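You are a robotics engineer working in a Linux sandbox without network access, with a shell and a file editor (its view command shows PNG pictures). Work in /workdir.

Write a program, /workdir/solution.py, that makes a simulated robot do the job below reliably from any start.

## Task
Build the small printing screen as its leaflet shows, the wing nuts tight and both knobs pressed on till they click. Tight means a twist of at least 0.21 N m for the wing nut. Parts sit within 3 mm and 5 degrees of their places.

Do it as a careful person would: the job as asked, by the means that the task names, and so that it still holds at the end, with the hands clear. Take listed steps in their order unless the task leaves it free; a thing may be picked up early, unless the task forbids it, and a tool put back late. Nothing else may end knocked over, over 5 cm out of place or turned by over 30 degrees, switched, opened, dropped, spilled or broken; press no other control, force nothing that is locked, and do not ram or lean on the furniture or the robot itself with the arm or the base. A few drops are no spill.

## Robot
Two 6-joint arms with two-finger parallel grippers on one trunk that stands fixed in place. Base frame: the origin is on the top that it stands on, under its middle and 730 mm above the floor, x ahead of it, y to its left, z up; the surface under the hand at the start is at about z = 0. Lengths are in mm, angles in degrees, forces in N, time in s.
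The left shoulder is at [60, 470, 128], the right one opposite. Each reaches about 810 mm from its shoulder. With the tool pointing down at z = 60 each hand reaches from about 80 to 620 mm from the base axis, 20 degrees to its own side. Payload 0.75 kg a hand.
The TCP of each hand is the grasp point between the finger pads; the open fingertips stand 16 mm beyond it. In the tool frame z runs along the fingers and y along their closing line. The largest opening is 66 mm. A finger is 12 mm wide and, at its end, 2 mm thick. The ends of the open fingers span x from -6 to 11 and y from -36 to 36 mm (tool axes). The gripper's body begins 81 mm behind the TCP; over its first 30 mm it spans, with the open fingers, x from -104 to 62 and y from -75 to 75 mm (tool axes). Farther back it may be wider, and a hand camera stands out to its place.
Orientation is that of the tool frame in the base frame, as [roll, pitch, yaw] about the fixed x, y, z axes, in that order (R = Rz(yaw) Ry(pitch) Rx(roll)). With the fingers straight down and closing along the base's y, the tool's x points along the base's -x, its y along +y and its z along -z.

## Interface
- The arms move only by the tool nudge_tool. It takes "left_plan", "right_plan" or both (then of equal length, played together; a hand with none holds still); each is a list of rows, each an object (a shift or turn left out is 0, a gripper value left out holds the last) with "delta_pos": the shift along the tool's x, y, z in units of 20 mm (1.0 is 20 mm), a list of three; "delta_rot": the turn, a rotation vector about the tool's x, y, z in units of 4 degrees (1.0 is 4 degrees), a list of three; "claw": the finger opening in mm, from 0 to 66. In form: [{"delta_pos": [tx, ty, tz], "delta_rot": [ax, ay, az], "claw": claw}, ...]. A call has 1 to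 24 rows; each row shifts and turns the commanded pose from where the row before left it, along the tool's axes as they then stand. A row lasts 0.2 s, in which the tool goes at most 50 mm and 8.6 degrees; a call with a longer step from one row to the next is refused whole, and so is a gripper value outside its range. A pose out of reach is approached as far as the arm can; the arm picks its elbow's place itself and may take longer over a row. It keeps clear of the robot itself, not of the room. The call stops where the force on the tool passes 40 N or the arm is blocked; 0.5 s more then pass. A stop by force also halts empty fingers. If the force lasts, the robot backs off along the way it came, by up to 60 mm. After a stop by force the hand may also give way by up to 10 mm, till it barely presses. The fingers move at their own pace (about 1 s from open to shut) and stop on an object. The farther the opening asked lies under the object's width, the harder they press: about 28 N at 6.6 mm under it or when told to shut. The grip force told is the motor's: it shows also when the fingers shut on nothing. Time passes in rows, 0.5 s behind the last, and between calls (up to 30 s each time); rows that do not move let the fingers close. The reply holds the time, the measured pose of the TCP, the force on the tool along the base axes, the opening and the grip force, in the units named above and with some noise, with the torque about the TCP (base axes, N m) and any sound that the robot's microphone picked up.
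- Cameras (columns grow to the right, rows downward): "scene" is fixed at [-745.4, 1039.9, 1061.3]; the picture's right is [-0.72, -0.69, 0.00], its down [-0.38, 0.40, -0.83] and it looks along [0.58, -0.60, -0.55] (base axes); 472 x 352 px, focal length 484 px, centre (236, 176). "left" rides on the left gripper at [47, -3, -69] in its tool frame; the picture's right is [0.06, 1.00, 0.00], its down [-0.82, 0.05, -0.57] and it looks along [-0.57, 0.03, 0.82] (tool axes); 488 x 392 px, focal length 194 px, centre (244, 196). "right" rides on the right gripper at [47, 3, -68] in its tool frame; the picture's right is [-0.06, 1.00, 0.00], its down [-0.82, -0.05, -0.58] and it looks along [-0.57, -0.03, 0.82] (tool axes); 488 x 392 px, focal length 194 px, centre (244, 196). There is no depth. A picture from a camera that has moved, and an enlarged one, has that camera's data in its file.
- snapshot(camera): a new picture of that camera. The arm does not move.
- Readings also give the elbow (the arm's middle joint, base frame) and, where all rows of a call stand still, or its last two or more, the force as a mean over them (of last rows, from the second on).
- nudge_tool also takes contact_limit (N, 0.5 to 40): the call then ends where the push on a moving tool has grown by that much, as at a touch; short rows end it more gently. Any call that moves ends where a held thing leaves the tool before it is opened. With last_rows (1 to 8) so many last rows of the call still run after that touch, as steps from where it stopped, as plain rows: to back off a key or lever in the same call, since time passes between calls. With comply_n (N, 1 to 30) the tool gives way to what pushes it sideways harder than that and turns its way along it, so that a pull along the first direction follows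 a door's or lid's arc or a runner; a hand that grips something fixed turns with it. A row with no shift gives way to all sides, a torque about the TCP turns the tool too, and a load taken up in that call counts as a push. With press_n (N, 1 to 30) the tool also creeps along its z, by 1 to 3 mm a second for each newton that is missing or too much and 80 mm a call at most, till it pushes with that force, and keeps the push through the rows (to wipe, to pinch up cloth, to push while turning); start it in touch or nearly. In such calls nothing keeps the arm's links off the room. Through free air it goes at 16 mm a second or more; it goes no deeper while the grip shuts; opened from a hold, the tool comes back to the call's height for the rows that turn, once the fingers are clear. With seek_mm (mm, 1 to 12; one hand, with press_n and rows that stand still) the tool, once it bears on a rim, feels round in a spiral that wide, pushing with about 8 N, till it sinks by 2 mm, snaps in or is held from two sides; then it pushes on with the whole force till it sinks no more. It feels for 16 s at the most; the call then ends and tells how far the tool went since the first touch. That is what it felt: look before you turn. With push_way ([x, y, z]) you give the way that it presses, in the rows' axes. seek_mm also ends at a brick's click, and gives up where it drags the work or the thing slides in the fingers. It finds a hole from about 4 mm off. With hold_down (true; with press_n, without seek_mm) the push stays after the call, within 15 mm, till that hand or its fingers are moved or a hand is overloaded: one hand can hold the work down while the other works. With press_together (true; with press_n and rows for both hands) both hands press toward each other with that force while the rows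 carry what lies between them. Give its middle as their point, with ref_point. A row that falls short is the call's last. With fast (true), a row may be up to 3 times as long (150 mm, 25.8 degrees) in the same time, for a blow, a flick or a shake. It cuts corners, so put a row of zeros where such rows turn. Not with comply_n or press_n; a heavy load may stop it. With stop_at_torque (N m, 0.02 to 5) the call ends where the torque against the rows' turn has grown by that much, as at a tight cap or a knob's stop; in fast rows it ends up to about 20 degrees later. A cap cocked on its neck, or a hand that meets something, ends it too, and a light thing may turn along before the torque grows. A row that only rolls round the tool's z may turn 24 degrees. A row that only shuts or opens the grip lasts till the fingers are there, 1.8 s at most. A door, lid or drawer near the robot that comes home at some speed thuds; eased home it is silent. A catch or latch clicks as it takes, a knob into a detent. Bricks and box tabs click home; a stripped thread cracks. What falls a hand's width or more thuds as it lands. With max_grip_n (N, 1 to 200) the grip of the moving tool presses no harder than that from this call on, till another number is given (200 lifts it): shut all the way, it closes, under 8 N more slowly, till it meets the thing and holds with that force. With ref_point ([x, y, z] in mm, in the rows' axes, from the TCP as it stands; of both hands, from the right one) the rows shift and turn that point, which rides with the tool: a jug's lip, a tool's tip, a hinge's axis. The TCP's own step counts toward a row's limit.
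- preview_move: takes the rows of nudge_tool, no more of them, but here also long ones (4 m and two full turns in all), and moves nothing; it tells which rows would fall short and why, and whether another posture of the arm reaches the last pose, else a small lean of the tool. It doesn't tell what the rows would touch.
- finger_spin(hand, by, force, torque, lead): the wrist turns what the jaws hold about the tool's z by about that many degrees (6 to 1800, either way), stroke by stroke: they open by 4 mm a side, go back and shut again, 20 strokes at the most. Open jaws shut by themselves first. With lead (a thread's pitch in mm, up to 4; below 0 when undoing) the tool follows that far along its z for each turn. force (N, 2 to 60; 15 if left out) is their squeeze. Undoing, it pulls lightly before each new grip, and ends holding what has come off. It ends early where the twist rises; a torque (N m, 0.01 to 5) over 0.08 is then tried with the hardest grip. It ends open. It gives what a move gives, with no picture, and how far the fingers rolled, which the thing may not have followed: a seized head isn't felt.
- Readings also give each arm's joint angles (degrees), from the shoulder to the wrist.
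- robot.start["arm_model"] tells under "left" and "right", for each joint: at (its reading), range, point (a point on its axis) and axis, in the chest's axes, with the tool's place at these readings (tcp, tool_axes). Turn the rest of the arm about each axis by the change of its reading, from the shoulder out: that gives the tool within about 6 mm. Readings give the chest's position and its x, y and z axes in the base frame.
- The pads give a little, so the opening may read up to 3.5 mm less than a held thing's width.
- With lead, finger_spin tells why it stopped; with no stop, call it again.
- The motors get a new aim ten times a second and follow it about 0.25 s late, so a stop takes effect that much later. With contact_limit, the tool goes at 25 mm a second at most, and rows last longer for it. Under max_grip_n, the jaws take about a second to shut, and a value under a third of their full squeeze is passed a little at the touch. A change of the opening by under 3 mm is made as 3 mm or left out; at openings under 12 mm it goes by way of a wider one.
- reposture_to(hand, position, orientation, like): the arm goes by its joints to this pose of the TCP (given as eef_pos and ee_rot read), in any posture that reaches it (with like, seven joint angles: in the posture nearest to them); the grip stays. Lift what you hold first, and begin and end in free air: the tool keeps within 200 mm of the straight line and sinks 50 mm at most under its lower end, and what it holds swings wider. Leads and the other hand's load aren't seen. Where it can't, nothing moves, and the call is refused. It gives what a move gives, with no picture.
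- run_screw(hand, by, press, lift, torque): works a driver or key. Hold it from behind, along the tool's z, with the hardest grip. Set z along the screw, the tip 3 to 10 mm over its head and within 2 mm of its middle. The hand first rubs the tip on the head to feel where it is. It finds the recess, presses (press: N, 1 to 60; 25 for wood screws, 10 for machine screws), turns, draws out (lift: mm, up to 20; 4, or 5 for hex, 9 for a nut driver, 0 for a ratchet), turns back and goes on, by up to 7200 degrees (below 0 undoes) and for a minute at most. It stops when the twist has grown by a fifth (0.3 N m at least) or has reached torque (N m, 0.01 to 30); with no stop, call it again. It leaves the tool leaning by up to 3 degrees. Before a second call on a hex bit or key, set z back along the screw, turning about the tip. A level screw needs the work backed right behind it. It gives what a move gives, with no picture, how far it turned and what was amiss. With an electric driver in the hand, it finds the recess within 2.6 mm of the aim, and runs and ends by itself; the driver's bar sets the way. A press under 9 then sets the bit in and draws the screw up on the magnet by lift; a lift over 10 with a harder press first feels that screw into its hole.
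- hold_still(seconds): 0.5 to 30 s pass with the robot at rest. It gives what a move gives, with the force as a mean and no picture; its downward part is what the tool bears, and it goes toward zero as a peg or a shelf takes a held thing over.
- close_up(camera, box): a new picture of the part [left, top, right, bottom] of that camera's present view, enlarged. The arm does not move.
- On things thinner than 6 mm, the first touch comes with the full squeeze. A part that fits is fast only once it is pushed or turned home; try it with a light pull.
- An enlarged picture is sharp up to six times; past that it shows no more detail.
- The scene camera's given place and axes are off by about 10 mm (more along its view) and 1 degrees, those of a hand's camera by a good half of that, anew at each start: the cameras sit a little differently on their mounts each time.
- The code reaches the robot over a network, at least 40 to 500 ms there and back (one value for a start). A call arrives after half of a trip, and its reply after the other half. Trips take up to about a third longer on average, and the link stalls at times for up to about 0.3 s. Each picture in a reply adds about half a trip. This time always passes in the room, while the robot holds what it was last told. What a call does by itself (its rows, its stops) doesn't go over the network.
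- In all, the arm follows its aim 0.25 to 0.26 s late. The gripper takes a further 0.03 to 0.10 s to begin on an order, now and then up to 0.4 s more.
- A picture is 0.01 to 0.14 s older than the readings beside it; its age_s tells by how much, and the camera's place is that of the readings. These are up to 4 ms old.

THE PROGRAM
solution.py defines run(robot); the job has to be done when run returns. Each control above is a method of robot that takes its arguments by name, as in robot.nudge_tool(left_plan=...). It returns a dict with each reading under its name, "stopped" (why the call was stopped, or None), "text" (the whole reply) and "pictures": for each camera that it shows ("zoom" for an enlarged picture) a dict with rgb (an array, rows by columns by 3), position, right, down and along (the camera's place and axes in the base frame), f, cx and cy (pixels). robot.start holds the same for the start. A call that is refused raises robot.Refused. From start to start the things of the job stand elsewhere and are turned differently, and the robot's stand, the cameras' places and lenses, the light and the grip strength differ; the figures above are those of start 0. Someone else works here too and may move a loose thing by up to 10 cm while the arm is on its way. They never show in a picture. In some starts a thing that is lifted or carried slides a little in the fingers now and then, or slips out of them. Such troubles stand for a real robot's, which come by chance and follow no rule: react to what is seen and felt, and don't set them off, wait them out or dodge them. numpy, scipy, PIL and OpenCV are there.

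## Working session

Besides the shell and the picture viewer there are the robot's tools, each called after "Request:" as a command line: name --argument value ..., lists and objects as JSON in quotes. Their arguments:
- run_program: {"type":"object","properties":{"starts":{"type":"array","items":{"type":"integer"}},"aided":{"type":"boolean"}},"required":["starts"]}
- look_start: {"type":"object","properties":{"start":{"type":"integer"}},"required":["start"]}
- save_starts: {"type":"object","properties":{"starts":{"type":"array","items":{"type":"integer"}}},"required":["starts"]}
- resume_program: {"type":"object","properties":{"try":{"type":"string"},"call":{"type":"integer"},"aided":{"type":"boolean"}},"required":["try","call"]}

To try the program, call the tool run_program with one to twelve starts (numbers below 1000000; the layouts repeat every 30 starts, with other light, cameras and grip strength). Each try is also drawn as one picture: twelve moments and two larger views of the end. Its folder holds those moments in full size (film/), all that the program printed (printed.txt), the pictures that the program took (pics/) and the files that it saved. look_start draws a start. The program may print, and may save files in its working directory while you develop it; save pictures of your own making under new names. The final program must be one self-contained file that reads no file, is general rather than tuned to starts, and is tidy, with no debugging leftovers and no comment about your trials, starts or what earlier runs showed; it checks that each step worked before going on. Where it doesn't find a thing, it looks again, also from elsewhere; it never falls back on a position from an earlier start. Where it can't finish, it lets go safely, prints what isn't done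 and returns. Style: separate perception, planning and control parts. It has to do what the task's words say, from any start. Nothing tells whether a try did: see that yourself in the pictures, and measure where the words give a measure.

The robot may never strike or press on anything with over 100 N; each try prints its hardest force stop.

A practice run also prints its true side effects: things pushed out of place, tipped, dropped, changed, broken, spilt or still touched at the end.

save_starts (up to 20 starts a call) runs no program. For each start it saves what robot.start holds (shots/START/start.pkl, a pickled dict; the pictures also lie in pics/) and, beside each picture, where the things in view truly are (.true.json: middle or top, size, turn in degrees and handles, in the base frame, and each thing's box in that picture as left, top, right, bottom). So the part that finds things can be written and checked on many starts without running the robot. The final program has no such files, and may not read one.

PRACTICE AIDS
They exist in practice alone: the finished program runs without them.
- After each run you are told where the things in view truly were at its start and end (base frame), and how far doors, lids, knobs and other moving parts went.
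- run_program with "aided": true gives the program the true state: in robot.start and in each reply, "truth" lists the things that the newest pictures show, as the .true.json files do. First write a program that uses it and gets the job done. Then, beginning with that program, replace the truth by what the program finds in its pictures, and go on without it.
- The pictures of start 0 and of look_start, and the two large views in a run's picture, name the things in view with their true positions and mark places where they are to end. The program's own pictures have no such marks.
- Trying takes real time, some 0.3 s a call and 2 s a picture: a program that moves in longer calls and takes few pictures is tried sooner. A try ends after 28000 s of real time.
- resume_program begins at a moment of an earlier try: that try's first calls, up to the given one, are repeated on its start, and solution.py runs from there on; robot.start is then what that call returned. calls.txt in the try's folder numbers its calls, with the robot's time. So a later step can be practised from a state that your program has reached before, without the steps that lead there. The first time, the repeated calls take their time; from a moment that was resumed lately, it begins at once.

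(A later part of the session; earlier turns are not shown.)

```bash
cd /workdir && wc -l src/*.py && cat src/j_job.py
```

```text
   176 src/a_geometry.py
   198 src/b_models.py
   192 src/b_parts.py
   157 src/c_edges.py
   118 src/d_calibration.py
    65 src/e_detect.py
   153 src/e_map.py
   239 src/e_stock.py
   173 src/f_paths.py
   185 src/g_grips.py
   357 src/g_plan.py
   249 src/h_arm.py
   599 src/i_skills.py
   294 src/j_job.py
  3155 total
# ======================================================================================
# The job
# ======================================================================================

MOST_STEPS, MOST_SETBACKS = 120, 10


class Job:
    def __init__(self, robot):
        self.robot, self.room, self.scene = robot, Room(), Scene()
        self.hands = {side: Hand(Arm(robot, side, self.room), self.scene) for side in SHOULDER}
        for hand in self.hands.values():
            hand.arm.pair = [each.arm for each in self.hands.values()]
        self.planner = Planner(self.scene, self.room)
        self.surveys, self.suspects = 0, []

    def hand(self, side):
        """The hand that is to work next, with the other one out of its way."""
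        self.hands[other(side)].park()
        self.hands[side].parked = False
        return self.hands[side]

    # ---- getting to know the robot and the table ----

    def find_stencil(self):
        """Roughly where the panel lies: by the first pictures, or else by a look over the table."""
        place = stencil_place([Picture(data, camera_pose(data)) for data in self.robot.start["pictures"].values()])
        for side in SHOULDER:
            if place is None:
                place = stencil_place(self.pictures_from(side, survey_poses(side, SURVEY_VIEWS, 0)))
        if place is None:
            raise Missed("the panel is not in sight")
        return place

    def learn_camera_mount(self, arm):
        for opening in (36, 28, 44):
            arm.set_grip(opening)
            around_fingers = np.array([(x, y, z) for x, z in ((26, 16), (-22, 5)) for y in (-42, 42)])
            quality = arm.calibration.fit_mount(arm.enlarged(around_fingers, arm.calibration.given_mount), arm.gap)
            note('mount', quality)
            if quality > 0.75:
                break
        arm.set_grip(66)

    def look_from(self, hand, view):
        """A picture from a tool pose, or None where the arm doesn't get there."""
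        try:
            if not hand.arm.in_step:
                hand.arm.sync()
            hand.arm.swing(view, rest=1)
        except Blocked as trouble:
            note('view blocked', trouble)
            return None
        return hand.arm.look()

    def calibrate_arms(self):
        """Learns both arms' errors by looking at the panel from many postures."""
        for hand in self.hands.values():
            hand.park()
        centre, sightings = self.find_stencil(), []
        calibrations = [hand.arm.calibration for hand in self.hands.values()]
        for side in SHOULDER:
            self.learn_camera_mount(self.hand(side).arm)
            for view in panel_views(self.room, side, centre):
                picture = self.look_from(self.hands[side], view)
                fit = picture and find_panel(picture, self.scene.panel)
                if fit:
                    sightings.append(Sighting(self.hands[side].arm.calibration, picture.q, picture.camera, fit))
                    self.scene.panel, misses = calibrate(calibrations, sightings)
            note('calibrated', len(sightings), misses)
            self.room.joint_offsets[side] = self.hands[side].arm.calibration.errors[:6]
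        if not sightings:
            raise Missed("the panel can't be made out")

    def pictures_from(self, side, views):
        """Pictures of the table from these tool poses."""
        hand = self.hand(side)
        hand.rise(115)
        hand.arm.set_grip(66)
        return [picture for picture in (self.look_from(hand, view) for view in views) if picture]

    def survey(self):
        """Looks over the whole table with both hands, from somewhat other places each time.

        The right hand also looks outward, as far as the wall is found to leave room for it.
        """
        vary = (0, 1, -1)[self.surveys % 3]
        self.surveys += 1
        pictures = [picture for side in SHOULDER for picture in self.pictures_from(side, survey_poses(side, SURVEY_VIEWS, vary))]
        outer = survey_poses("right", OUTER_VIEWS, vary)
        while True:
            views = [view for view in outer if self.room.reachable("right", view, 20)]
            outer = [view for view in outer if not self.room.reachable("right", view, 20)]
            pictures += self.pictures_from("right", views) if views else []
            survey_table(self.scene, self.room, pictures)
            if not any(self.room.reachable("right", view, 20) for view in outer):
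                break
        note('survey', self.scene.panel[:2, 3], yaw_of(self.scene.panel), 'wall', self.room.wall, *[f'{p.kind.name}{p.middle.round()}' for p in self.scene.loose()])

    # ---- single steps ----

    def inspect(self, part):
        """Looks closely at a roughly known part, and forgets it if it isn't there; tells whether it was."""
        scene = self.scene
        p = np.r_[part.middle[:2], scene.floor_under(part.middle, [part]) + 5]
        views = {side: viewing_pose(self.room, side, p, p[2] + 75) for side in SHOULDER}
        side = min(views, key=lambda side: views[side][0] + 8 * self.hands[side].parked)
        scene.parts = [known for known in scene.parts if known is not part]
        found = views[side][0] < np.inf and self.hand(side).inspect(part, views[side][1])
        twins = (known for known in scene.parts if known.seen_closely and known.kind is part.kind)
        if found and all(norm(part.middle - twin.middle) > 8 for twin in twins):
            scene.parts.append(part)
            scene.adopt_seated()
        return part in scene.parts

    def check_suspects(self):
        """Looks at a place where something went wrong, till no more parts turn up there; tells whether it looked."""
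        for kind, T in self.suspects:
            if all(norm((part.middle - T[:3, 3])[:2]) > 22 for part in self.scene.loose()):
                if not self.inspect(Part(kind, T, seen=False)):
                    self.suspects = [suspect for suspect in self.suspects if norm(suspect[1] - T) > 5]
                return True
        return False

    def carry_out(self, transfer):
        hand, part, kind = self.hand(transfer.side), transfer.part, transfer.part.kind
        note('transfer', transfer.side, kind.name, part.middle, 'tilt', tilt_of(part.pose), '->', transfer.seat, transfer.goal[:3, 3], tilt_of(transfer.goal), 'cost', transfer.cost, 'leans', tilt_of(transfer.grip.tool_for(part.pose)), tilt_of(transfer.grip.tool_for(transfer.goal)))
        seat, origin, lifted = inverse(self.scene.panel) @ transfer.goal, part.pose, False
        try:
            hand.take(part, transfer.grip)
            lifted = True
            if transfer.seat is None:
                hand.put(transfer.goal, look=not transfer.grip.rough)
            else:
                hand.mount(transfer.seat, seat)
        except (Missed, Blocked) as trouble:
            self.learn_from_failure(transfer, origin, lifted, isinstance(trouble, Blocked))
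            raise
        self.room.daring = 0.0
        if transfer.seat is None:
            self.planner.used_spots.append(apply(transfer.goal, kind.middle)[:2])
            part.pose = shift(*(part.middle - apply(transfer.goal, kind.middle))[:2]) @ transfer.at_rest
            part.seen_closely = kind in BARS
        else:
            self.planner.used_spots.clear()

    def learn_from_failure(self, transfer, origin, lifted, blocked):
        """Makes that grip and seat less favoured, and marks the place where a small part may have been left.

        Where the hand did not get to the part, grips that are much like this one are less favoured too.
        """
        part, planner = transfer.part, self.planner
        planner.failed_poses += [(transfer.grip.tool_for(origin), reach) for reach in (9, 16, 26)[:3 if blocked and not lifted else 1]]
        planner.failed_seats += [(transfer.side, part.kind, transfer.seat)] * lifted
        if part.kind in SMALL_PARTS:
            part.seen_closely = part.seat is not None
            self.suspects.append((part.kind, levelled(transfer.goal if lifted else origin)))

    def clear_away(self, part, reserved):
        if not part.seen_closely:
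            return self.inspect(part)
        transfer = self.planner.clearing(part, reserved)
        if transfer is None:
            raise Missed(f"a {part.kind.name} in the way can't be moved")
        self.carry_out(transfer)

    def shift_panel(self):
        """Takes a step toward having the panel where both arms can work on it; tells whether there is a way."""
        plan = self.planner.panel_shift()
        if plan:
            pull, hit, swept = plan
            note('shift', pull.side, self.scene.panel[:2, 3], yaw_of(self.scene.panel), '->', pull.goal[:2, 3], yaw_of(pull.goal), len(hit))
            if hit:
                self.clear_away(hit[0], swept)
            else:
                self.hand(pull.side).pull_panel(pull.part, pull.grip, pull.goal)
        return bool(plan)

    def tighten(self, nut):
        """One hand holds the frame down while the other one screws the nut on."""
        scene, place = self.scene, nut.pose[:3, 3]
        side = self.planner.turning_arm(scene.panel, nut.seat) or min(SHOULDER, key=lambda side: radius_of(side, place))
        hand, helper = self.hand(side), self.hands[other(side)]
        hand.travel(hand.over_nut(nut, 90, NUT_GRIP_HEIGHT + 25, -65), 44)
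        steady = self.planner.steadying_pose(helper.side, scene.panel, place, scene.blocks())
        if steady is not None:
            helper.press_on(steady)
            helper.arm.dip(1, STEADYING_FORCE)
        hand.screw_down(nut, helper.keep_pressing if steady is not None else lambda: None)
        hand.rise()
        if steady is not None:
            helper.park()
        if not hand.sits_right(nut):
            nut.fast = False
            raise Missed("a wing nut is not down on its washer")

    def press_home(self, knob):
        side, tool = self.planner.pressing_pose(knob)
        self.hand(side).press_knob(knob, tool)

    def advance(self, kind):
        """Does the next thing toward having all parts of this kind on the panel and fast."""
        scene, planner = self.scene, self.planner
        if kind in SMALL_PARTS and not planner.workable(scene.panel, SMALL_PARTS) and self.shift_panel():
            return
        for part in scene.mounted(kind):
            if not part.fast:
                return self.tighten(part) if kind is NUT else self.press_home(part)
        obstacles = sorted(planner.in_the_way(kind), key=lambda part: part.kind is kind)
        if obstacles:
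            alone = [part.kind for part in obstacles] == [kind] and not self.suspects
            transfer = planner.mounting(obstacles[0]) if alone else None
            return self.carry_out(transfer) if transfer else self.clear_away(obstacles[0], cells_under(scene.panel, 130, 100))
        if self.check_suspects():
            return
        unknown = [part for part in scene.loose() if not part.seen_closely]
        for part in unknown:
            if part.kind is kind:
                return self.inspect(part)
        transfer = planner.next_transfer(kind)
        if transfer:
            return self.carry_out(transfer)
        if scene.loose(kind) and not planner.workable(scene.panel, [kind]) and self.shift_panel():
            return
        if unknown and (kind in SMALL_PARTS or scene.loose(kind)):
            return self.inspect(unknown[0])
        if scene.hints and kind in SMALL_PARTS and not scene.loose(kind):
            return self.inspect(scene.hints.pop(0))
        if not scene.loose(kind) or self.room.daring >= 12:
            raise Missed(f"no {kind.name} is in sight and within reach")
        self.room.daring += 4

    def come_free(self):
        """Puts back what a hand holds, and gets both hands clear; one that is blocked will next try by its joints."""
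        hands = sorted(self.hands.values(), key=lambda hand: hand.part is None)
        try:
            for hand in hands:
                hand.let_go()
            for hand in hands:
                hand.park()
        except Blocked:
            hand.arm.in_step = False
            raise

    def do_stage(self, kind):
        """Mounts all parts of a kind, starting afresh after a setback of any sort; tells whether it got done."""
        setbacks, upset = 0, False
        for _ in range(MOST_STEPS):
            if not self.scene.unfinished_seats(kind) or setbacks > MOST_SETBACKS:
                break
            try:
                if upset:
                    self.come_free()
                    self.survey()
                    upset = False
                    continue
                checkpoint(self, kind.name.replace(' ', ''))
                self.advance(kind)
            except Exception as trouble:
                note('SETBACK', trouble, '' if isinstance(trouble, (Missed, Blocked)) else _tb.format_exc())
                print(f"Trying again: {trouble}.")
                setbacks, upset = setbacks + 1, not isinstance(trouble, Turned)
        return not self.scene.unfinished_seats(kind)

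    def build(self):
        """Goes through the leaflet's steps as far as they can be done."""
        for kind in LEAFLET_ORDER:
            if not self.do_stage(kind):
                break

    def finish(self):
        """Lets go, draws both hands back, and tells what isn't done."""
        for _ in range(3):
            try:
                self.come_free()
                break
            except Blocked as trouble:
                print(f"The hands are not clear yet: {trouble}.")
        for kind in LEAFLET_ORDER:
            missing = len(self.scene.unfinished_seats(kind))
            if missing:
                print(f"Not done: {missing} of the {kind.name}s.")


def run(robot):
    job = Job(robot)
    try:
        job.calibrate_arms()
        job.survey()
        job.build()
    except (Missed, Blocked) as trouble:
        print(f"Giving up: {trouble}.")
    finally:
        job.finish()
```

```bash
cd /workdir && cat src/g_plan.py
```

```text
# ======================================================================================
# Planning: which arm brings which part where
# ======================================================================================

SPOTS = np.array(list(itertools.product(range(170, 540, 20), range(-470, 480, 20))), float)
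DETOUR_COST = 12
STATIONS = list(itertools.product(range(290, 380, 10), range(-80, 81, 20), range(0, 360, 10)))


def other(side):
    return "left" if side == "right" else "right"


def turns_of(kind):
    """The turns about the upright axis that leave a part as good as it was."""
    return [pose(rot_z(yaw)) for yaw in range(0, 360, 180 if kind in BARS else 30)]


def with_up(up):
    """An orientation in which this direction of a part points upward."""
    axis = np.cross(up, UP)
    return rot_of(np.degrees(np.arccos(np.clip(up[2], -1, 1))) * (unit(axis) if norm(axis) > 1e-6 else np.eye(3)[0]))


def settled_poses(part, turn_over):
    """(cost, pose when let go, pose at rest) for setting a part down as it lay, or a quarter turn nearer upright."""
    kind, now = part.kind, part.pose[2, :3]
    if kind is NUT:
        now = unit(now * (0, 1, 1))
    if part.upright or not turn_over:
        T = kind.resting(with_up(UP if part.upright else now))
        return [(0.0, T, T)]
    poses = []
    for target in [UP] if now[2] > -0.3 else [np.array([0.0, way, 0.0]) for way in (1, -1)]:
        toward = unit(np.cross(target, now))
        for tilt in (kind.topple if target is UP else 35) * np.array([0, 0.35, 0.7, 0.87, 1]) if abs(now[2] + 0.5) > 0.2 else [0]:
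            poses.append((0.7 * tilt, kind.resting(with_up(rot_of(tilt * toward) @ target)), kind.resting(with_up(target))))
    return poses


class Transfer:
    """One arm takes a part with a grip and lets it go at a goal: a seat, or a spot where it comes to rest."""

    def __init__(self, side, part, grip, cost, goal, seat=None, at_rest=None):
        self.side, self.part, self.grip, self.cost = side, part, grip, cost
        self.goal, self.seat, self.at_rest = goal, seat, at_rest


def cheapest(options):
    return min((option for option in options if option), key=lambda option: option.cost, default=None)


class Planner:
    def __init__(self, scene, room):
        self.scene, self.room = scene, room
        self.failed_poses, self.failed_seats, self.used_spots, self.spin_cache = [], [], [], {}

    def effort(self, side, tool, opening, blocks, rise=CARRY_HEIGHT):
        """The cost of bringing the open fingers down to a pose."""
        cost = strain(self.room, side, tool, rise, opening)
        return cost if cost == np.inf else cost + crowding(self.room, tool, opening, blocks)

    def usable_grips(self, side, part, rough=False):
        """The square or the rough grips that this arm can take, with their costs, the cheapest first."""
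        scene, usable = self.scene, []
        floor = min(scene.floor_under(part.middle, [part]), part.kind.model.lowest(part.pose) + 4)
        blocks = [block for block in scene.blocks([part]) + part.blocks()[1:] if block[3] > floor + 1]
        for grip in rough_grips(part, floor) if rough else grips_of(part, floor, scene.rest):
            tool = grip.tool_for(part.pose)
            failures = sum(norm(pose_error(tool, failed)) < reach for failed, reach in self.failed_poses)
            usable.append((grip.cost + 15 * failures + self.effort(side, tool, grip.opening, blocks), grip))
        return sorted((pair for pair in usable if pair[0] < np.inf), key=lambda pair: pair[0])

    def can_spin(self, side, p):
        """Whether this arm can turn its upright hand all round over a point."""
        key = (side, round(p[0] / 4), round(p[1] / 4))
        if key not in self.spin_cache:
            self.spin_cache[key] = all(
                self.room.reachable(side, tool_pose((4 * key[1], 4 * key[2], z), bearing(side, p) + turn), 4)
                for z in (43, 90) for turn in (0, -75, 75, -150, 150))
        return self.spin_cache[key]

    def seat_effort(self, side, kind, grip, goal, blocks):
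        tool = grip.tool_for(goal)
        if grip.only_to_shift or kind is NUT and not self.can_spin(side, goal[:3, 3]):
            return np.inf
        q = solve_joints(side, tool)
        room_to_turn = 0.2 * abs(q[5] + 125) if kind is NUT and q is not None else 0
        return self.effort(side, shift(z=4) @ tool, grip.opening, blocks, 42 if kind is NUT else CARRY_HEIGHT) + room_to_turn

    def to_seat(self, side, part, grips):
        """The cheapest way for this arm to bring a part straight to an open seat, or None."""
        scene, kind, best = self.scene, part.kind, None
        blocks = [block for block in scene.blocks([part]) if block[3] > kind.seats[0][2, 3] + 1]
        for (grip_cost, grip), seat, turn in itertools.product(grips, scene.open_seats(kind), turns_of(kind)):
            if best and grip_cost >= best.cost:
                break
            goal = scene.seat_pose(kind, seat) @ turn
            cost = grip_cost + self.seat_effort(side, kind, grip, goal, blocks) + 12 * self.failed_seats.count((side, kind, seat))
            if cost < (best.cost if best else np.inf):
                best = Transfer(side, part, grip, cost, goal, seat)
        return best

    def mounting_grips(self, side, kind, panel, seats):
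        """The grips of an upright part with which this arm can reach one of these seats, the cheapest first."""
        grips, known = [], {}
        for grip in grips_of(Part(kind, np.eye(4)), 0.0):
            key = round(grip.held[0, 2], 2)
            if kind not in (WASHER, KNOB) or key not in known:
                known[key] = min((self.seat_effort(side, kind, grip, panel @ kind.seats[seat] @ turn, [])
                                  for seat in seats for turn in turns_of(kind)), default=np.inf)
            grips.append((grip.cost + known[key], grip))
        return sorted((pair for pair in grips if pair[0] < np.inf), key=lambda pair: pair[0])

    def free_places(self, part, spots, reserved):
        """For each spot with room for the part: its place on the floor there, and the yaws that fit."""
        scene = self.scene
        taken = np.zeros(GRID.shape[:2], bool) if reserved is None else reserved.copy()
        for foot, half_x, half_y, _ in scene.blocks([part]):
            taken |= cells_under(foot, half_x, half_y)
        space = np.minimum(scene.elbow_room, distances(taken))
        on_panel = cells_under(*panel_block(scene.panel)[:3])
        inside, outside = distances(~on_panel), distances(on_panel)
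        half = part.kind.size[0] / 2 - 12 if part.kind in BARS else 0.0
        for spot in spots:
            floor = PANEL_TOP * on_panel[cells_of(spot)]
            yaws = []
            for yaw in range(0, 360, 15 if part.kind in BARS else 30):
                axis = spot + np.linspace(-half, half, 13)[:, None] * rot_z(yaw)[:2, 0]
                level = inside[cells_of(axis[4:9])].min() > 20 if floor else outside[cells_of(axis)].min() > 24
                if level and space[cells_of(axis)].min() > (24 if part.kind in BARS else 36):
                    yaws.append(yaw)
            if yaws:
                yield spot, floor, yaws

    def to_spot(self, side, part, grips, spots, turn_over=False, onward=None, reserved=None, enough=6):
        """The cheapest way to set a part down at one of the first few spots that will do, or None.

        `onward` tells the cost of going on from a pose at rest.
        """
        blocks, poses = self.scene.blocks([part]), settled_poses(part, turn_over)
        grips, best = distinct(grips, part), None
        for spot, floor, yaws in itertools.islice(self.free_places(part, spots, reserved), 80 if grips else 0):
            before = best
            repeats = sum(norm(spot - used) < 25 for used in self.used_spots)
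            for yaw, (pose_cost, let_go, at_rest) in itertools.product(yaws, poses):
                place, pose_cost = flat_pose(*spot, yaw, floor), pose_cost + 3 * max(repeats - 1, 0) ** 2
                for grip_cost, grip in grips:
                    limit = (best.cost if best else np.inf) - pose_cost - grip_cost
                    if limit <= 0:
                        break
                    cost = self.effort(side, grip.tool_for(place @ let_go), grip.opening, blocks)
                    if cost < limit:
                        cost += onward(place @ at_rest) if onward else 0
                        if cost < limit:
                            best = Transfer(side, part, grip, pose_cost + grip_cost + cost, place @ let_go, None, place @ at_rest)
                        break
            enough -= bool(before or best)
            if enough <= 0:
                break
        return best

    def handy_spots(self, side, part, near=0.15):
        """Spots well within this arm's reach, the easiest and nearest first."""
        cost = np.linalg.norm(SPOTS - sweet_spot(side)[:2], axis=1) + near * np.linalg.norm(SPOTS - part.middle[:2], axis=1)
        return SPOTS[np.argsort(cost)]

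    def shared_spots(self, giver):
        """Spots that both arms may reach, the easiest first; the one who takes over needs the straighter hand."""
        radii = [np.linalg.norm(SPOTS - SHOULDER[side][:2], axis=1) for side in (giver, other(giver))]
        cost = np.maximum(radii[0] - 20, radii[1]) + 2 * np.maximum(250 - SPOTS[:, 0], 0)
        return SPOTS[np.argsort(cost)][np.sort(cost) < 680]

    def onward_to_seat(self, side, part):
        """A function that tells what it costs this arm to mount a part like this one from a pose."""
        scene, kind = self.scene, part.kind
        seats = scene.open_seats(kind)
        grips, blocks = self.mounting_grips(side, kind, scene.panel, seats), scene.blocks([part])
        failures = min(self.failed_seats.count((side, kind, seat)) for seat in seats)

        def onward(T):
            costs = (cost + self.effort(side, grip.tool_for(T), grip.opening, blocks) for cost, grip in grips)
            return 12 * failures + min(itertools.islice((cost for cost in costs if cost < np.inf), 4), default=np.inf)
        return onward if grips else None

    def turning_over(self, side, part, grips):
        """The way to stand a part up, else to lay it where it can be stood up."""
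        def onward(T):
            laid = Part(part.kind, T)
            self.scene.parts.remove(part)
            way = self.to_spot(side, laid, self.usable_grips(side, laid), [laid.middle[:2]], True)
            self.scene.parts.append(part)
            return 60 + way.cost if way else np.inf
        spots = self.handy_spots(side, part)
        return (self.to_spot(side, part, grips, spots, True)
                or self.to_spot(side, part, grips, spots, False, onward, enough=1))

    def next_transfer(self, kind):
        """The next move that brings a loose part of this kind nearer to an open seat, or None.

        Small parts are all stood up first. A part is also set down on its way where another grip or arm does much better.
        """
        options = [(side, part, self.usable_grips(side, part))
                   for part in self.scene.loose(kind) if part.seen_closely for side in SHOULDER]
        options = sorted((option for option in options if option[2]), key=lambda option: option[2][0][0])
        upright = [option for option in options if option[1].upright]
        turnings = filter(None, (self.turning_over(*option) for option in options if not option[1].upright))
        turning = next(turnings, None) if kind in SMALL_PARTS else None
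        if turning:
            return turning
        best = cheapest(self.to_seat(*option) for option in upright)
        worth = (best.cost if best else np.inf) - DETOUR_COST * (1 + len(self.used_spots))
        for same_arm, (side, part, grips) in itertools.product((True, False), upright):
            onward = self.onward_to_seat(side if same_arm else other(side), part) if grips[0][0] + 4 < worth else None
            spots = self.handy_spots(side, part) if same_arm else self.shared_spots(side)
            detour = onward and self.to_spot(side, part, grips, spots, False, onward)
            if detour and detour.cost < worth:
                return detour
        best = best or next(turnings, None)
        for side, part, grips in upright:
            if not best and (grips[0][0] > 25 or grips[0][1].only_to_shift):
                best = self.to_spot(side, part, grips, self.handy_spots(side, part))
        for part in self.scene.loose(kind):
            if not best and all(part is not option[1] for option in upright):
                best = self.fetching(part)
        return best

    def fetching(self, part, reserved=None):
        """The way to bring a small part to a handy spot in a rough grip, or None."""
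        if part.kind in BARS or not part.seen_closely:
            return None
        return cheapest(self.to_spot(side, part, self.usable_grips(side, part, True), self.handy_spots(side, part),
                                     reserved=reserved) for side in SHOULDER)

    def clearing(self, part, reserved):
        """The way to put a part down outside the reserved cells, or None."""
        ways = []
        for side in SHOULDER:
            grips, spots = self.usable_grips(side, part), self.handy_spots(side, part)
            ways.append(self.to_spot(side, part, grips, spots, True, reserved=reserved)
                        or self.to_spot(side, part, grips, spots, reserved=reserved))
        return cheapest(ways) or self.fetching(part, reserved)

    def in_the_way(self, kind):
        """The loose parts that lie on the open seats of this kind."""
        blocks = [Part(kind, self.scene.seat_pose(kind, seat)).blocks()[0] for seat in self.scene.open_seats(kind)]
        return [part for part in self.scene.loose() if gap_to_blocks(part.outline(), blocks) < -1]

    def mounting(self, part):
        """The way to bring this part straight to a seat, or None."""
        if not (part.seen_closely and part.upright):
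            return None
        return cheapest(self.to_seat(side, part, self.usable_grips(side, part)) for side in SHOULDER)

    def steadying_pose(self, side, panel, stud_place, blocks=()):
        """Where this arm's shut fingers can press on the frame, well clear of a hand that turns on that stud."""
        points = [(x, y) for x in (-75, -25, 25, 75) for y in (86, -86)] + [(x, y) for x in (116, -116) for y in (43, -43)]
        options = []
        for p, turn, lean in itertools.product(apply(panel, flat(points, FRAME_TOP)), (0, 35, -35), (12, 28)):
            tool = pinch(p, bearing(side, p) + turn, lean, FRAME_TOP)
            body = apply(tool, np.vstack([Room.HAND, (0, 0, -HAND)]))
            apart = np.linalg.norm(body[:, :2] - stud_place[:2], axis=1).min()
            own_side = (body[-1, 1] - stud_place[1]) * np.sign(SHOULDER[side][1])
            if apart > 155 and own_side > 130 and norm(p[:2] - stud_place[:2]) > 150:
                cost = self.effort(side, shift(z=8) @ tool, 0, blocks) + 0.2 * max(230 - apart, 0) + 0.2 * lean
                options.append((cost, tool))
        cost, tool = min(options, key=lambda option: option[0], default=(np.inf, None))
        return tool if cost < np.inf else None

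    def pressing_pose(self, knob):
        """The arm and the pose that can best press a knob down with the shut fingertips."""
        top, options = apply(knob.pose, (0, 0, KNOB.size[2])), []
        for side, turn, lean in itertools.product(SHOULDER, (0, 45, -45), (0, 12, -12, 25)):
            tool = pinch(top, bearing(side, top) + turn, lean, top[2])
            options.append((strain(self.room, side, tool) + abs(lean), side, tool))
        return min(options, key=lambda option: option[0])[1:]

    def turning_arm(self, panel, seat, spare=0.0):
        """The arm that can turn a nut on this seat while the other one holds the frame, or None."""
        p = (panel @ NUT.seats[seat])[:3, 3]
        for side in sorted(SHOULDER, key=lambda side: radius_of(side, p)):
            if all(self.can_spin(side, p[:2] + spare * step) for step in rectangle(0.7, 0.7)):
                if spare or self.steadying_pose(other(side), panel, p) is not None:
                    return side
        return None

    def workable(self, panel, kinds):
        """Whether all that is left to do for these kinds can be done with the panel at this pose."""
        scene = self.scene
        if NUT in kinds and not all(self.turning_arm(panel, seat) for seat in scene.unfinished_seats(NUT)):
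            return False
        return all(any(self.mounting_grips(side, kind, panel, [seat]) for side in SHOULDER)
                   for kind in kinds for seat in scene.open_seats(kind))

    def panel_shift(self):
        """The way to pull the panel by a bar to a workable place: the pull, the parts in the way, the cells swept."""
        scene, options = self.scene, []
        outlines = [(part, part.outline()) for part in scene.loose()]
        edge = flat([(x, y) for x in np.linspace(-130, 130, 9) for y in np.linspace(-100, 100, 7)], 0)
        for x, y, yaw in STATIONS:
            goal = flat_pose(x, y, yaw)
            turn = abs(wrap(yaw - yaw_of(scene.panel)))
            if turn <= 90 and all(self.turning_arm(goal, seat, 14) for seat in scene.unfinished_seats(NUT)):
                way = [blend(scene.panel, goal, t) for t in np.linspace(0.1, 1, 10)]
                if min(scene.elbow_room[cells_of(apply(T, edge))].min() for T in way[2:]) > 6:
                    blocks = [panel_block(T) for T in way]
                    hit = [part for part, outline in outlines if gap_to_blocks(outline, blocks) < 5
                           or part.kind is NUT and gap_to_blocks(outline, blocks[-1:]) < 18]
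                    cost = 60 * len(hit) + 0.2 * norm(goal[:2, 3] - scene.panel[:2, 3]) + 0.3 * turn + 0.2 * abs(y)
                    options.append((cost, way, hit))
        handles = [(cost, side, bar, grip) for side in SHOULDER for bar in scene.mounted() if bar.kind in BARS
                   for cost, grip in self.usable_grips(side, bar) if not grip.only_to_shift]
        handles.sort(key=lambda handle: handle[0])
        for _, way, hit in sorted(options, key=lambda option: option[0])[:40]:
            moves = [T @ inverse(scene.panel) for T in way]
            pulls = (Transfer(side, bar, grip, cost, way[-1]) for cost, side, bar, grip in handles
                     if all(strain(self.room, side, move @ grip.tool_for(bar.pose)) < np.inf for move in moves[::-3]))
            pull = next(pulls, None)
            if pull and self.workable(way[-1], LEAFLET_ORDER):
                swept = np.any([cells_under(T, 130, 100) for T in [scene.panel] + way], axis=0)
                return pull, hit, swept
        return None


class PinSearch:
    """Chooses where to aim a part at its pins, from a cloud of guesses at how far off they were measured.

    An offset is ahead, aside and, for a bar, how much farther aside its front end is.
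    """

    def __init__(self, kind):
        spread = (1.2, 0.6, 0.5) if kind in BARS else (0.8, 0.7, 0.0)
        self.guesses = np.random.default_rng(1).standard_t(4, (3000, 3)) * spread
        self.guesses[0] = 0
        self.weights = np.ones(len(self.guesses))
        self.ends, self.play = ((1, -1), 1.7) if kind in BARS else ((0,), 1.05 if kind is NUT else 1.5)

    def chances(self, offset):
        """For each guess and each pin, the chance that it finds its hole."""
        miss = self.guesses - offset
        distance = np.hypot(miss[:, :1], miss[:, 1:2] + miss[:, 2:] * self.ends)
        return 0.9 / (1 + np.exp(np.minimum((distance - self.play) / 0.25, 30)))

    def best_offset(self):
        return max(self.guesses[:400], key=lambda offset: self.weights @ self.chances(offset).prod(1))

    def learn(self, offset, went_in):
        """Takes in a failed try; `went_in` tells for each pin whether it surely found its hole."""
        chances = self.chances(offset)
        self.weights *= (1 - chances.prod(1)) * np.where(went_in, chances + 0.1, 1).prod(1)


def distinct(grips, part):
    """The best few grips; of those that differ only by the turn about a round part, the cheapest."""
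    if part.kind in (WASHER, KNOB) and part.upright:
        grips = list({round(grip.held[0, 2], 1): (cost, grip) for cost, grip in grips[::-1]}.values())
    return sorted(grips, key=lambda pair: pair[0])[:24]
```

```bash
cd /workdir && cat src/i_skills.py | head -330
```

```text
# ======================================================================================
# Control: looking at, taking, carrying and placing parts
# ======================================================================================

NUT_GRIP_HEIGHT = 18.5
TWIST_WANTED = 0.38
STEADYING_FORCE = 10.0
MOST_DIPS = 14


class Missed(Exception):
    """A step did not turn out as planned; the parts must be looked for again."""


class Turned(Missed):
    """A part is there, but lies in a way that calls for another grip."""


def around(T, kind, margin=9.0):
    """Points round a part, to frame a close-up."""
    return apply(T, kind.middle + (kind.corners - kind.middle) * (1 + 2 * margin / kind.size))


def pin_tips(kind, goal):
    return apply(goal, pin_places(kind) + (0, 0, kind.drop + 10 * (kind is SHORT_BAR)))


def round_point(p, half):
    """Points round a place, to frame a close-up."""
    return p + half * np.array(list(itertools.product((-1, 1), repeat=3)))


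def level_x(tool):
    """The level direction from the fingers toward the camera's side."""
    return unit(tool[:3, 0] * (1, 1, 0))


class Hand:
    """The skills of one arm."""

    def __init__(self, arm, scene):
        self.arm, self.scene, self.side, self.room = arm, scene, arm.side, arm.room
        self.part, self.held, self.width, self.origin = None, None, 0.0, None
        self.parked = False

    # ---- moving ----

    def load(self):
        tips = fingertips(round(self.arm.gap))
        return tips if self.part is None else np.vstack([tips, apply(self.held, self.part.kind.corners)])

    def raised(self, tool, height=CARRY_HEIGHT):
        """The pose over this one at which fingers and load are at least this high, and a bar somewhat higher."""
        height += 14 * bool(self.part and self.part.kind in BARS)
        return self.arm.above(tool, max(0, height - apply(tool, self.load())[:, 2].min()))

    def rise(self, height=CARRY_HEIGHT):
        """Goes straight up or, where the arm can't, up and toward the middle of its reach."""
        arm = self.arm
        if not arm.in_step:
            arm.sync()
        goal = self.raised(arm.tool, height)
        if goal[2, 3] < arm.tool[2, 3] + 4:
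            return
        away = unit((sweet_spot(self.side) - goal[:3, 3]) * (1, 1, 0))
        for aside in (0, 10, 25, 60):
            try:
                return arm.line(shift(*aside * away) @ goal)
            except OutOfReach:
                continue
        raise Blocked("the hand can't rise")

    def travel(self, goal, claw=None):
        """Goes up, over everything, and down to the goal."""
        arm, self.parked = self.arm, False
        miss = pose_error(goal, arm.tool)
        if norm(miss[:2]) > 15 or norm(miss[3:]) > 8 or not arm.in_step:
            self.rise()
            arm.swing(self.raised(goal), 30.0, claw=claw, load=self.load())
            arm.sync()
        if norm(pose_error(goal, arm.tool)) > 2.5 or claw is not None and abs(arm.gap - claw) > 2:
            arm.line(goal, claw=claw)

    def park(self):
        if not self.parked:
            self.rise(115)
            self.arm.swing(from_shoulder(self.side, 14, 320, 230), load=self.load())
            self.parked = True

    # ---- looking ----

    def check_pose(self, part, least):
        """Fits a part's pose anew from where the hand is; tells whether it was there."""
        kind = part.kind
        picture = self.arm.look() if kind in BARS else self.arm.look_closely(around(part.pose, kind, 11))
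        fit = refit(picture, kind, part.pose, self.scene.before(part))
        keep('check', picture, (kind.model, fit.pose))
        note('check', kind.name, fit.quality, fit.count, pose_error(fit.pose, part.pose))
        if fit.quality > least:
            part.pose = fit.pose
        return fit.quality > least

    def inspect(self, part, view):
        """Finds out what a roughly known small part is and how it lies; tells whether one was there."""
        p, scene = part.middle, self.scene
        self.travel(view, 66)
        picture = self.arm.look_closely(p + WASHER.corners * (2.8, 2.8, 8) - (0, 0, 10))
        missing = [kind for kind in SMALL_PARTS if scene.open_seats(kind)]
        found = small_part_at(picture, p, scene.floors_near(p), missing, part.kind, scene.blockers([part], -1.0))
        keep('inspect', picture, *([(found.kind.model, found.pose)] if found else []))
        note('inspect', self.side, part.kind.name, p, *([found.kind.name, found.middle - p, tilt_of(found.pose)] if found else []))
        if found:
            part.kind, part.pose, part.seen_closely = found.kind, found.pose, True
        return bool(found)

    def measure_hold(self, pictures):
        """Fits where the part sits between the fingers."""
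        fit = fit_in_fingers([picture.relative_to(picture.tool) for picture in pictures], self.part.kind, self.held)
        keep('hold', pictures[-1].relative_to(pictures[-1].tool), (self.part.kind.model, fit.pose))
        note('hold', fit.quality, fit.count, pose_error(fit.pose, self.held))
        found = fit.quality > (0.56 if self.part.kind in BARS else 0.35)
        self.held = fit.pose if found else self.held
        return found

    def frame_of_hold(self):
        """Points that frame the held part for a close-up; of a bar, the end beyond the fingers."""
        kind, now = self.part.kind, self.arm.tool @ self.held
        far_end = min(apply(now, pin_places(kind)), key=lambda p: p @ level_x(self.arm.tool))
        return round_point(far_end + 12 * UP, 18) if kind in BARS else around(now, kind, 7)

    def look_at_hold(self):
        self.check_hold()
        wide = [self.arm.look()] if self.part.kind in BARS else []
        return self.measure_hold(wide + [self.arm.look_closely(self.frame_of_hold())])

    def things_before_panel(self, modelled):
        held = [(self.part.kind.model, self.arm.tool @ self.held, 0.7)] if self.part else []
        return held + self.scene.blockers([self.part] + modelled)

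    def measure_panel(self, pictures):
        """Fits the panel's pose as this arm sees it from here."""
        scene = self.scene
        model, modelled = scene.assembly()
        blockers, start = self.things_before_panel(modelled), levelled(scene.panel, 0)
        search = (6, 4, 3, 2, 1.2, 0.7, 0.4)
        fit = fit_model(pictures, model, start, (0.5, 0.5, 3, 5, 5, 2), search, None, blockers)
        if fit.quality < 0.75:
            starts = [shift(x, y) @ start for x, y in rectangle(7, 7)]
            starts += [turned_about(self.arm.tool[:3, 3], rot_z(turn)) @ start for turn in (-3, 3, -7, 7)]
            again = best_fit(pictures, model, starts, (0.5, 0.5, 4, 8, 8, 2), search, blockers)
            fit = again if again.quality > fit.quality + 0.05 else fit
        if fit.quality < 0.45:
            fit = find_panel(pictures[0], start, model) or fit
        keep('panel', pictures[0], (model, fit.pose))
        note('panel', fit.quality, fit.count, pose_error(fit.pose, start))
        if fit.quality < 0.45:
            raise Missed("the panel is not where it was")
        scene.move_panel(fit.pose)

    # ---- taking and letting go ----

    def grasp(self, part, grip):
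        """Shuts the fingers on a part, after a last look at it from just above."""
        arm, kind, before = self.arm, part.kind, part.pose
        self.travel(arm.above(grip.tool_for(before), 45), grip.opening)
        if not self.check_pose(part, 0.68 if kind in BARS else 0.5):
            part.seen_closely = kind in BARS
            raise Missed(f"a {kind.name} is not where it was")
        if norm(pose_error(part.pose, before)[3:]) > 20 and kind not in (WASHER, KNOB):
            raise Turned(f"a {kind.name} has been turned")
        tool = shift(*(part.middle - apply(before, kind.middle))) @ grip.tool_for(before)
        if kind in BARS or kind is NUT:
            tool = turned_about(part.middle, rot_z(pose_error(part.pose, before)[5])) @ tool
        clear = part.blocks()[0][3] + 4 - apply(tool, fingertips(grip.opening))[:, 2].min()
        arm.come_down(tool, 1.8 if kind in BARS else 1.2, clear, 1.5 * grip.touch)
        if grip.touch and kind is NUT:
            arm.dip(0.5, 6)
        elif grip.touch:
            arm.relax()
        note('at grip', pose_error(tool, arm.tool))
        arm.set_grip(0)
        note('gripped', arm.gap, arm.squeeze, pose_error(tool, arm.tool))
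        if not grip.holds(arm.gap):
            raise Missed(f"the fingers did not close on a {kind.name}")
        self.part, self.width, self.origin = part, arm.gap, part.pose
        self.held = squared(kind, inverse(arm.tool) @ part.pose)

    def take(self, part, grip):
        """Lifts a part; a bar may sag in the fingers and is then lifted higher."""
        self.grasp(part, grip)
        self.rise()
        self.width = self.arm.gap if abs(self.arm.gap - self.width) < 5 else self.width
        self.check_hold()
        if part.kind in BARS:
            self.look_at_hold()
            self.rise()

    def check_hold(self):
        if abs(self.arm.gap - self.width) > 3.5 or self.arm.squeeze < 5:
            self.part = None
            raise Missed("a part slipped out of the fingers")

    def release(self, spare=13):
        self.part.pose = self.arm.tool @ self.held
        self.part = None
        self.arm.set_grip(min(self.width + spare, 66))

    def put(self, goal, look=True):
        """Sets the held part down so that it has this pose when it is let go."""
        arm, kind, planned = self.arm, self.part.kind, goal @ inverse(self.held)
        floor = self.scene.floor_under(apply(goal, kind.middle), [self.part])
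        self.travel(arm.above(planned, 30))
        if look:
            self.look_at_hold()
        for share in (1, 0.66, 0.33, 0):
            tool = blend(planned, goal @ inverse(self.held), share)
            lowest = min(kind.model.lowest(tool @ self.held), apply(tool, fingertips(round(arm.gap)))[:, 2].min())
            tool = shift(z=floor - lowest) @ tool
            if self.room.reachable(self.side, tool, 1):
                break
        arm.come_down(tool, 3.0, beyond=1.5)
        note('put', share, pose_error(tool, arm.tool), 'tilt', tilt_of(arm.tool @ self.held))
        arm.relax()
        tipping = kind in BARS and abs(tool[2, 1]) > 0.45
        self.release(8 if tipping else 13)
        if tipping:
            self.back_out()
        self.rise()

    def let_go(self):
        """Puts a held part back where it was taken from, opens the fingers and rises."""
        if self.part:
            try:
                self.check_hold()
                self.put(self.origin)
            except (Missed, Blocked):
                self.part = None
        if not self.parked:
            self.arm.set_grip(np.clip(self.arm.gap + 12, 20, 66))
            self.rise(115)

    def back_out(self):
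        """Draws a banked hand level away from a bar: the upper finger tips it over, the lower one slides out."""
        arm = self.arm
        away = -unit(arm.tool[:3, 1] * (1, 1, 0)) * np.sign(arm.tool[2, 1])
        for distance in (38, 28, 18):
            goal = shift(*distance * away + 2 * UP) @ arm.tool
            if self.room.reachable(self.side, goal, 1):
                return arm.line(goal, 6)

    def pull_panel(self, bar, grip, goal):
        """Slides the panel to a goal by one of its bars."""
        arm, scene = self.arm, self.scene
        self.grasp(bar, grip)
        self.part, start = None, levelled(scene.panel, 0)
        handle = inverse(start) @ shift(z=2) @ arm.tool
        miss = pose_error(goal, start)
        count = int(max(norm(miss[:2]) / 8, abs(miss[5]) / 2)) + 1
        arm.follow([arm.joints(blend(start, goal, t) @ handle) for t in np.r_[0, eased(count)]], rest=1)
        arm.dip(2)
        scene.move_panel(levelled(arm.tool @ inverse(handle), 0))
        arm.set_grip(grip.opening)
        self.rise(100)
        self.measure_panel([arm.look()])

    # ---- mounting ----

    def view_of_pins(self, goal):
        """A pose near a goal from which the camera looks as steeply as it can past the held part at the nearest pin."""
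        kind, seated = self.part.kind, goal @ inverse(self.held)
        over, ahead = shift(z=kind.drop + (22 if kind in BARS else 16)) @ seated, level_x(seated)
        camera = over @ self.arm.calibration.mount()
        to_tip = max(pin_tips(kind, goal), key=lambda tip: tip @ ahead) - camera[:3, 3]
        slant = max(np.degrees(np.arctan2(-camera[:3, 2] @ ahead, -camera[2, 2])) - 35, -12 * (kind in BARS))
        along = to_tip @ ahead - to_tip[2] * np.tan(np.radians(slant))
        if kind in BARS:
            inward = unit((self.scene.panel - goal)[:3, 3] * (1, 1, 0))
            offsets = [share * along * ahead + aside * inward for share in (1, 0.7, 0) for aside in (26, -26)]
        else:
            offsets = [min(share * along, -17) * ahead for share in (1, 0.7, 0)]
        views = (shift(*offset) @ over for offset in offsets)
        return next((view for view in views if self.room.reachable(self.side, view, 1)), self.arm.above(seated, kind.drop + 22))

    def aim(self, seat):
        """Measures the held part and its pins from one place; `seat` is its goal in the panel's frame.

        Returns that goal as this arm sees it.
        """
        kind, arm, scene = self.part.kind, self.arm, self.scene
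        self.travel(self.view_of_pins(scene.panel @ seat))
        self.check_hold()
        pictures = [arm.look()]
        self.measure_panel(pictures)
        goal = scene.panel @ seat
        subjects = [round_point(tip, 9) for tip in pin_tips(kind, goal) if pictures[0].inside(pictures[0].project(tip), 8)]
        pictures += [arm.look_closely(points) for points in subjects + [self.frame_of_hold()]]
        if not self.measure_hold([pictures[0], pictures[-1]]):
            raise Missed(f"the {kind.name} in the fingers can't be made out")
        carriers = scene.mounted(SHORT_BAR) if kind is KNOB else []
        hiding = [(kind.model, arm.tool @ self.held, 0.7)] + scene.blockers([self.part] + carriers, 0.0)
        spread = (0.1, 0.1, 0.4 if kind in BARS else 0.01, 1.2, 1.2, 1.0 if kind in BARS else 0.05)
        starts = [goal] + [shift(x, y) @ goal for x, y in rectangle(1.3, 1.3)]
        fit = best_fit(pictures[1:-1], kind.pins, starts, spread, (2, 1.3, 0.8, 0.5, 0.3), hiding)
        keep('pins', pictures[1], (kind.pins, fit.pose))
        keep('pinsb', pictures[-2], (kind.pins, fit.pose))
        note('pins', len(pictures) - 2, fit.quality, fit.count, pose_error(fit.pose, goal))
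        return fit.pose if fit.quality > 0.45 else goal

    def heights_over(self, goal):
        """How far the held part is above its goal, at each pin."""
        places = pin_places(self.part.kind)
        return (apply(self.arm.tool @ self.held, places) - apply(goal, places))[:, 2]

    def set_on_pins(self, goal):
        """Lines the held part up just above the pins and dips it onto them."""
        arm, kind = self.arm, self.part.kind
        entry = shift(z=kind.drop) @ goal @ inverse(self.held)
        pins = apply(self.held, pin_places(kind))
        arm.line(arm.swung_up(entry, 20 if kind in BARS else 14))
        arm.settle(arm.swung_up(entry, 6 if kind in (NUT, KNOB) else 5), 0.7 if kind in BARS else 0.45, pins)
        arm.dip(self.heights_over(goal).mean() - kind.drop + (1 if kind is NUT else 5.5), 5 * (kind is KNOB))

    def depths_on_pins(self, goal):
        """How far the held part has sunk below each pin's tip; a bar that has barely begun to is pressed on."""
        kind = self.part.kind
        self.look_at_hold()
        depths = kind.drop - self.heights_over(goal)
        note('on pins', -depths, tilt_of(self.arm.tool @ self.held))
        if kind in BARS and 1.2 < depths.max() < 5 and depths.min() < 3.5:
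            self.arm.dip(4, 3)
```

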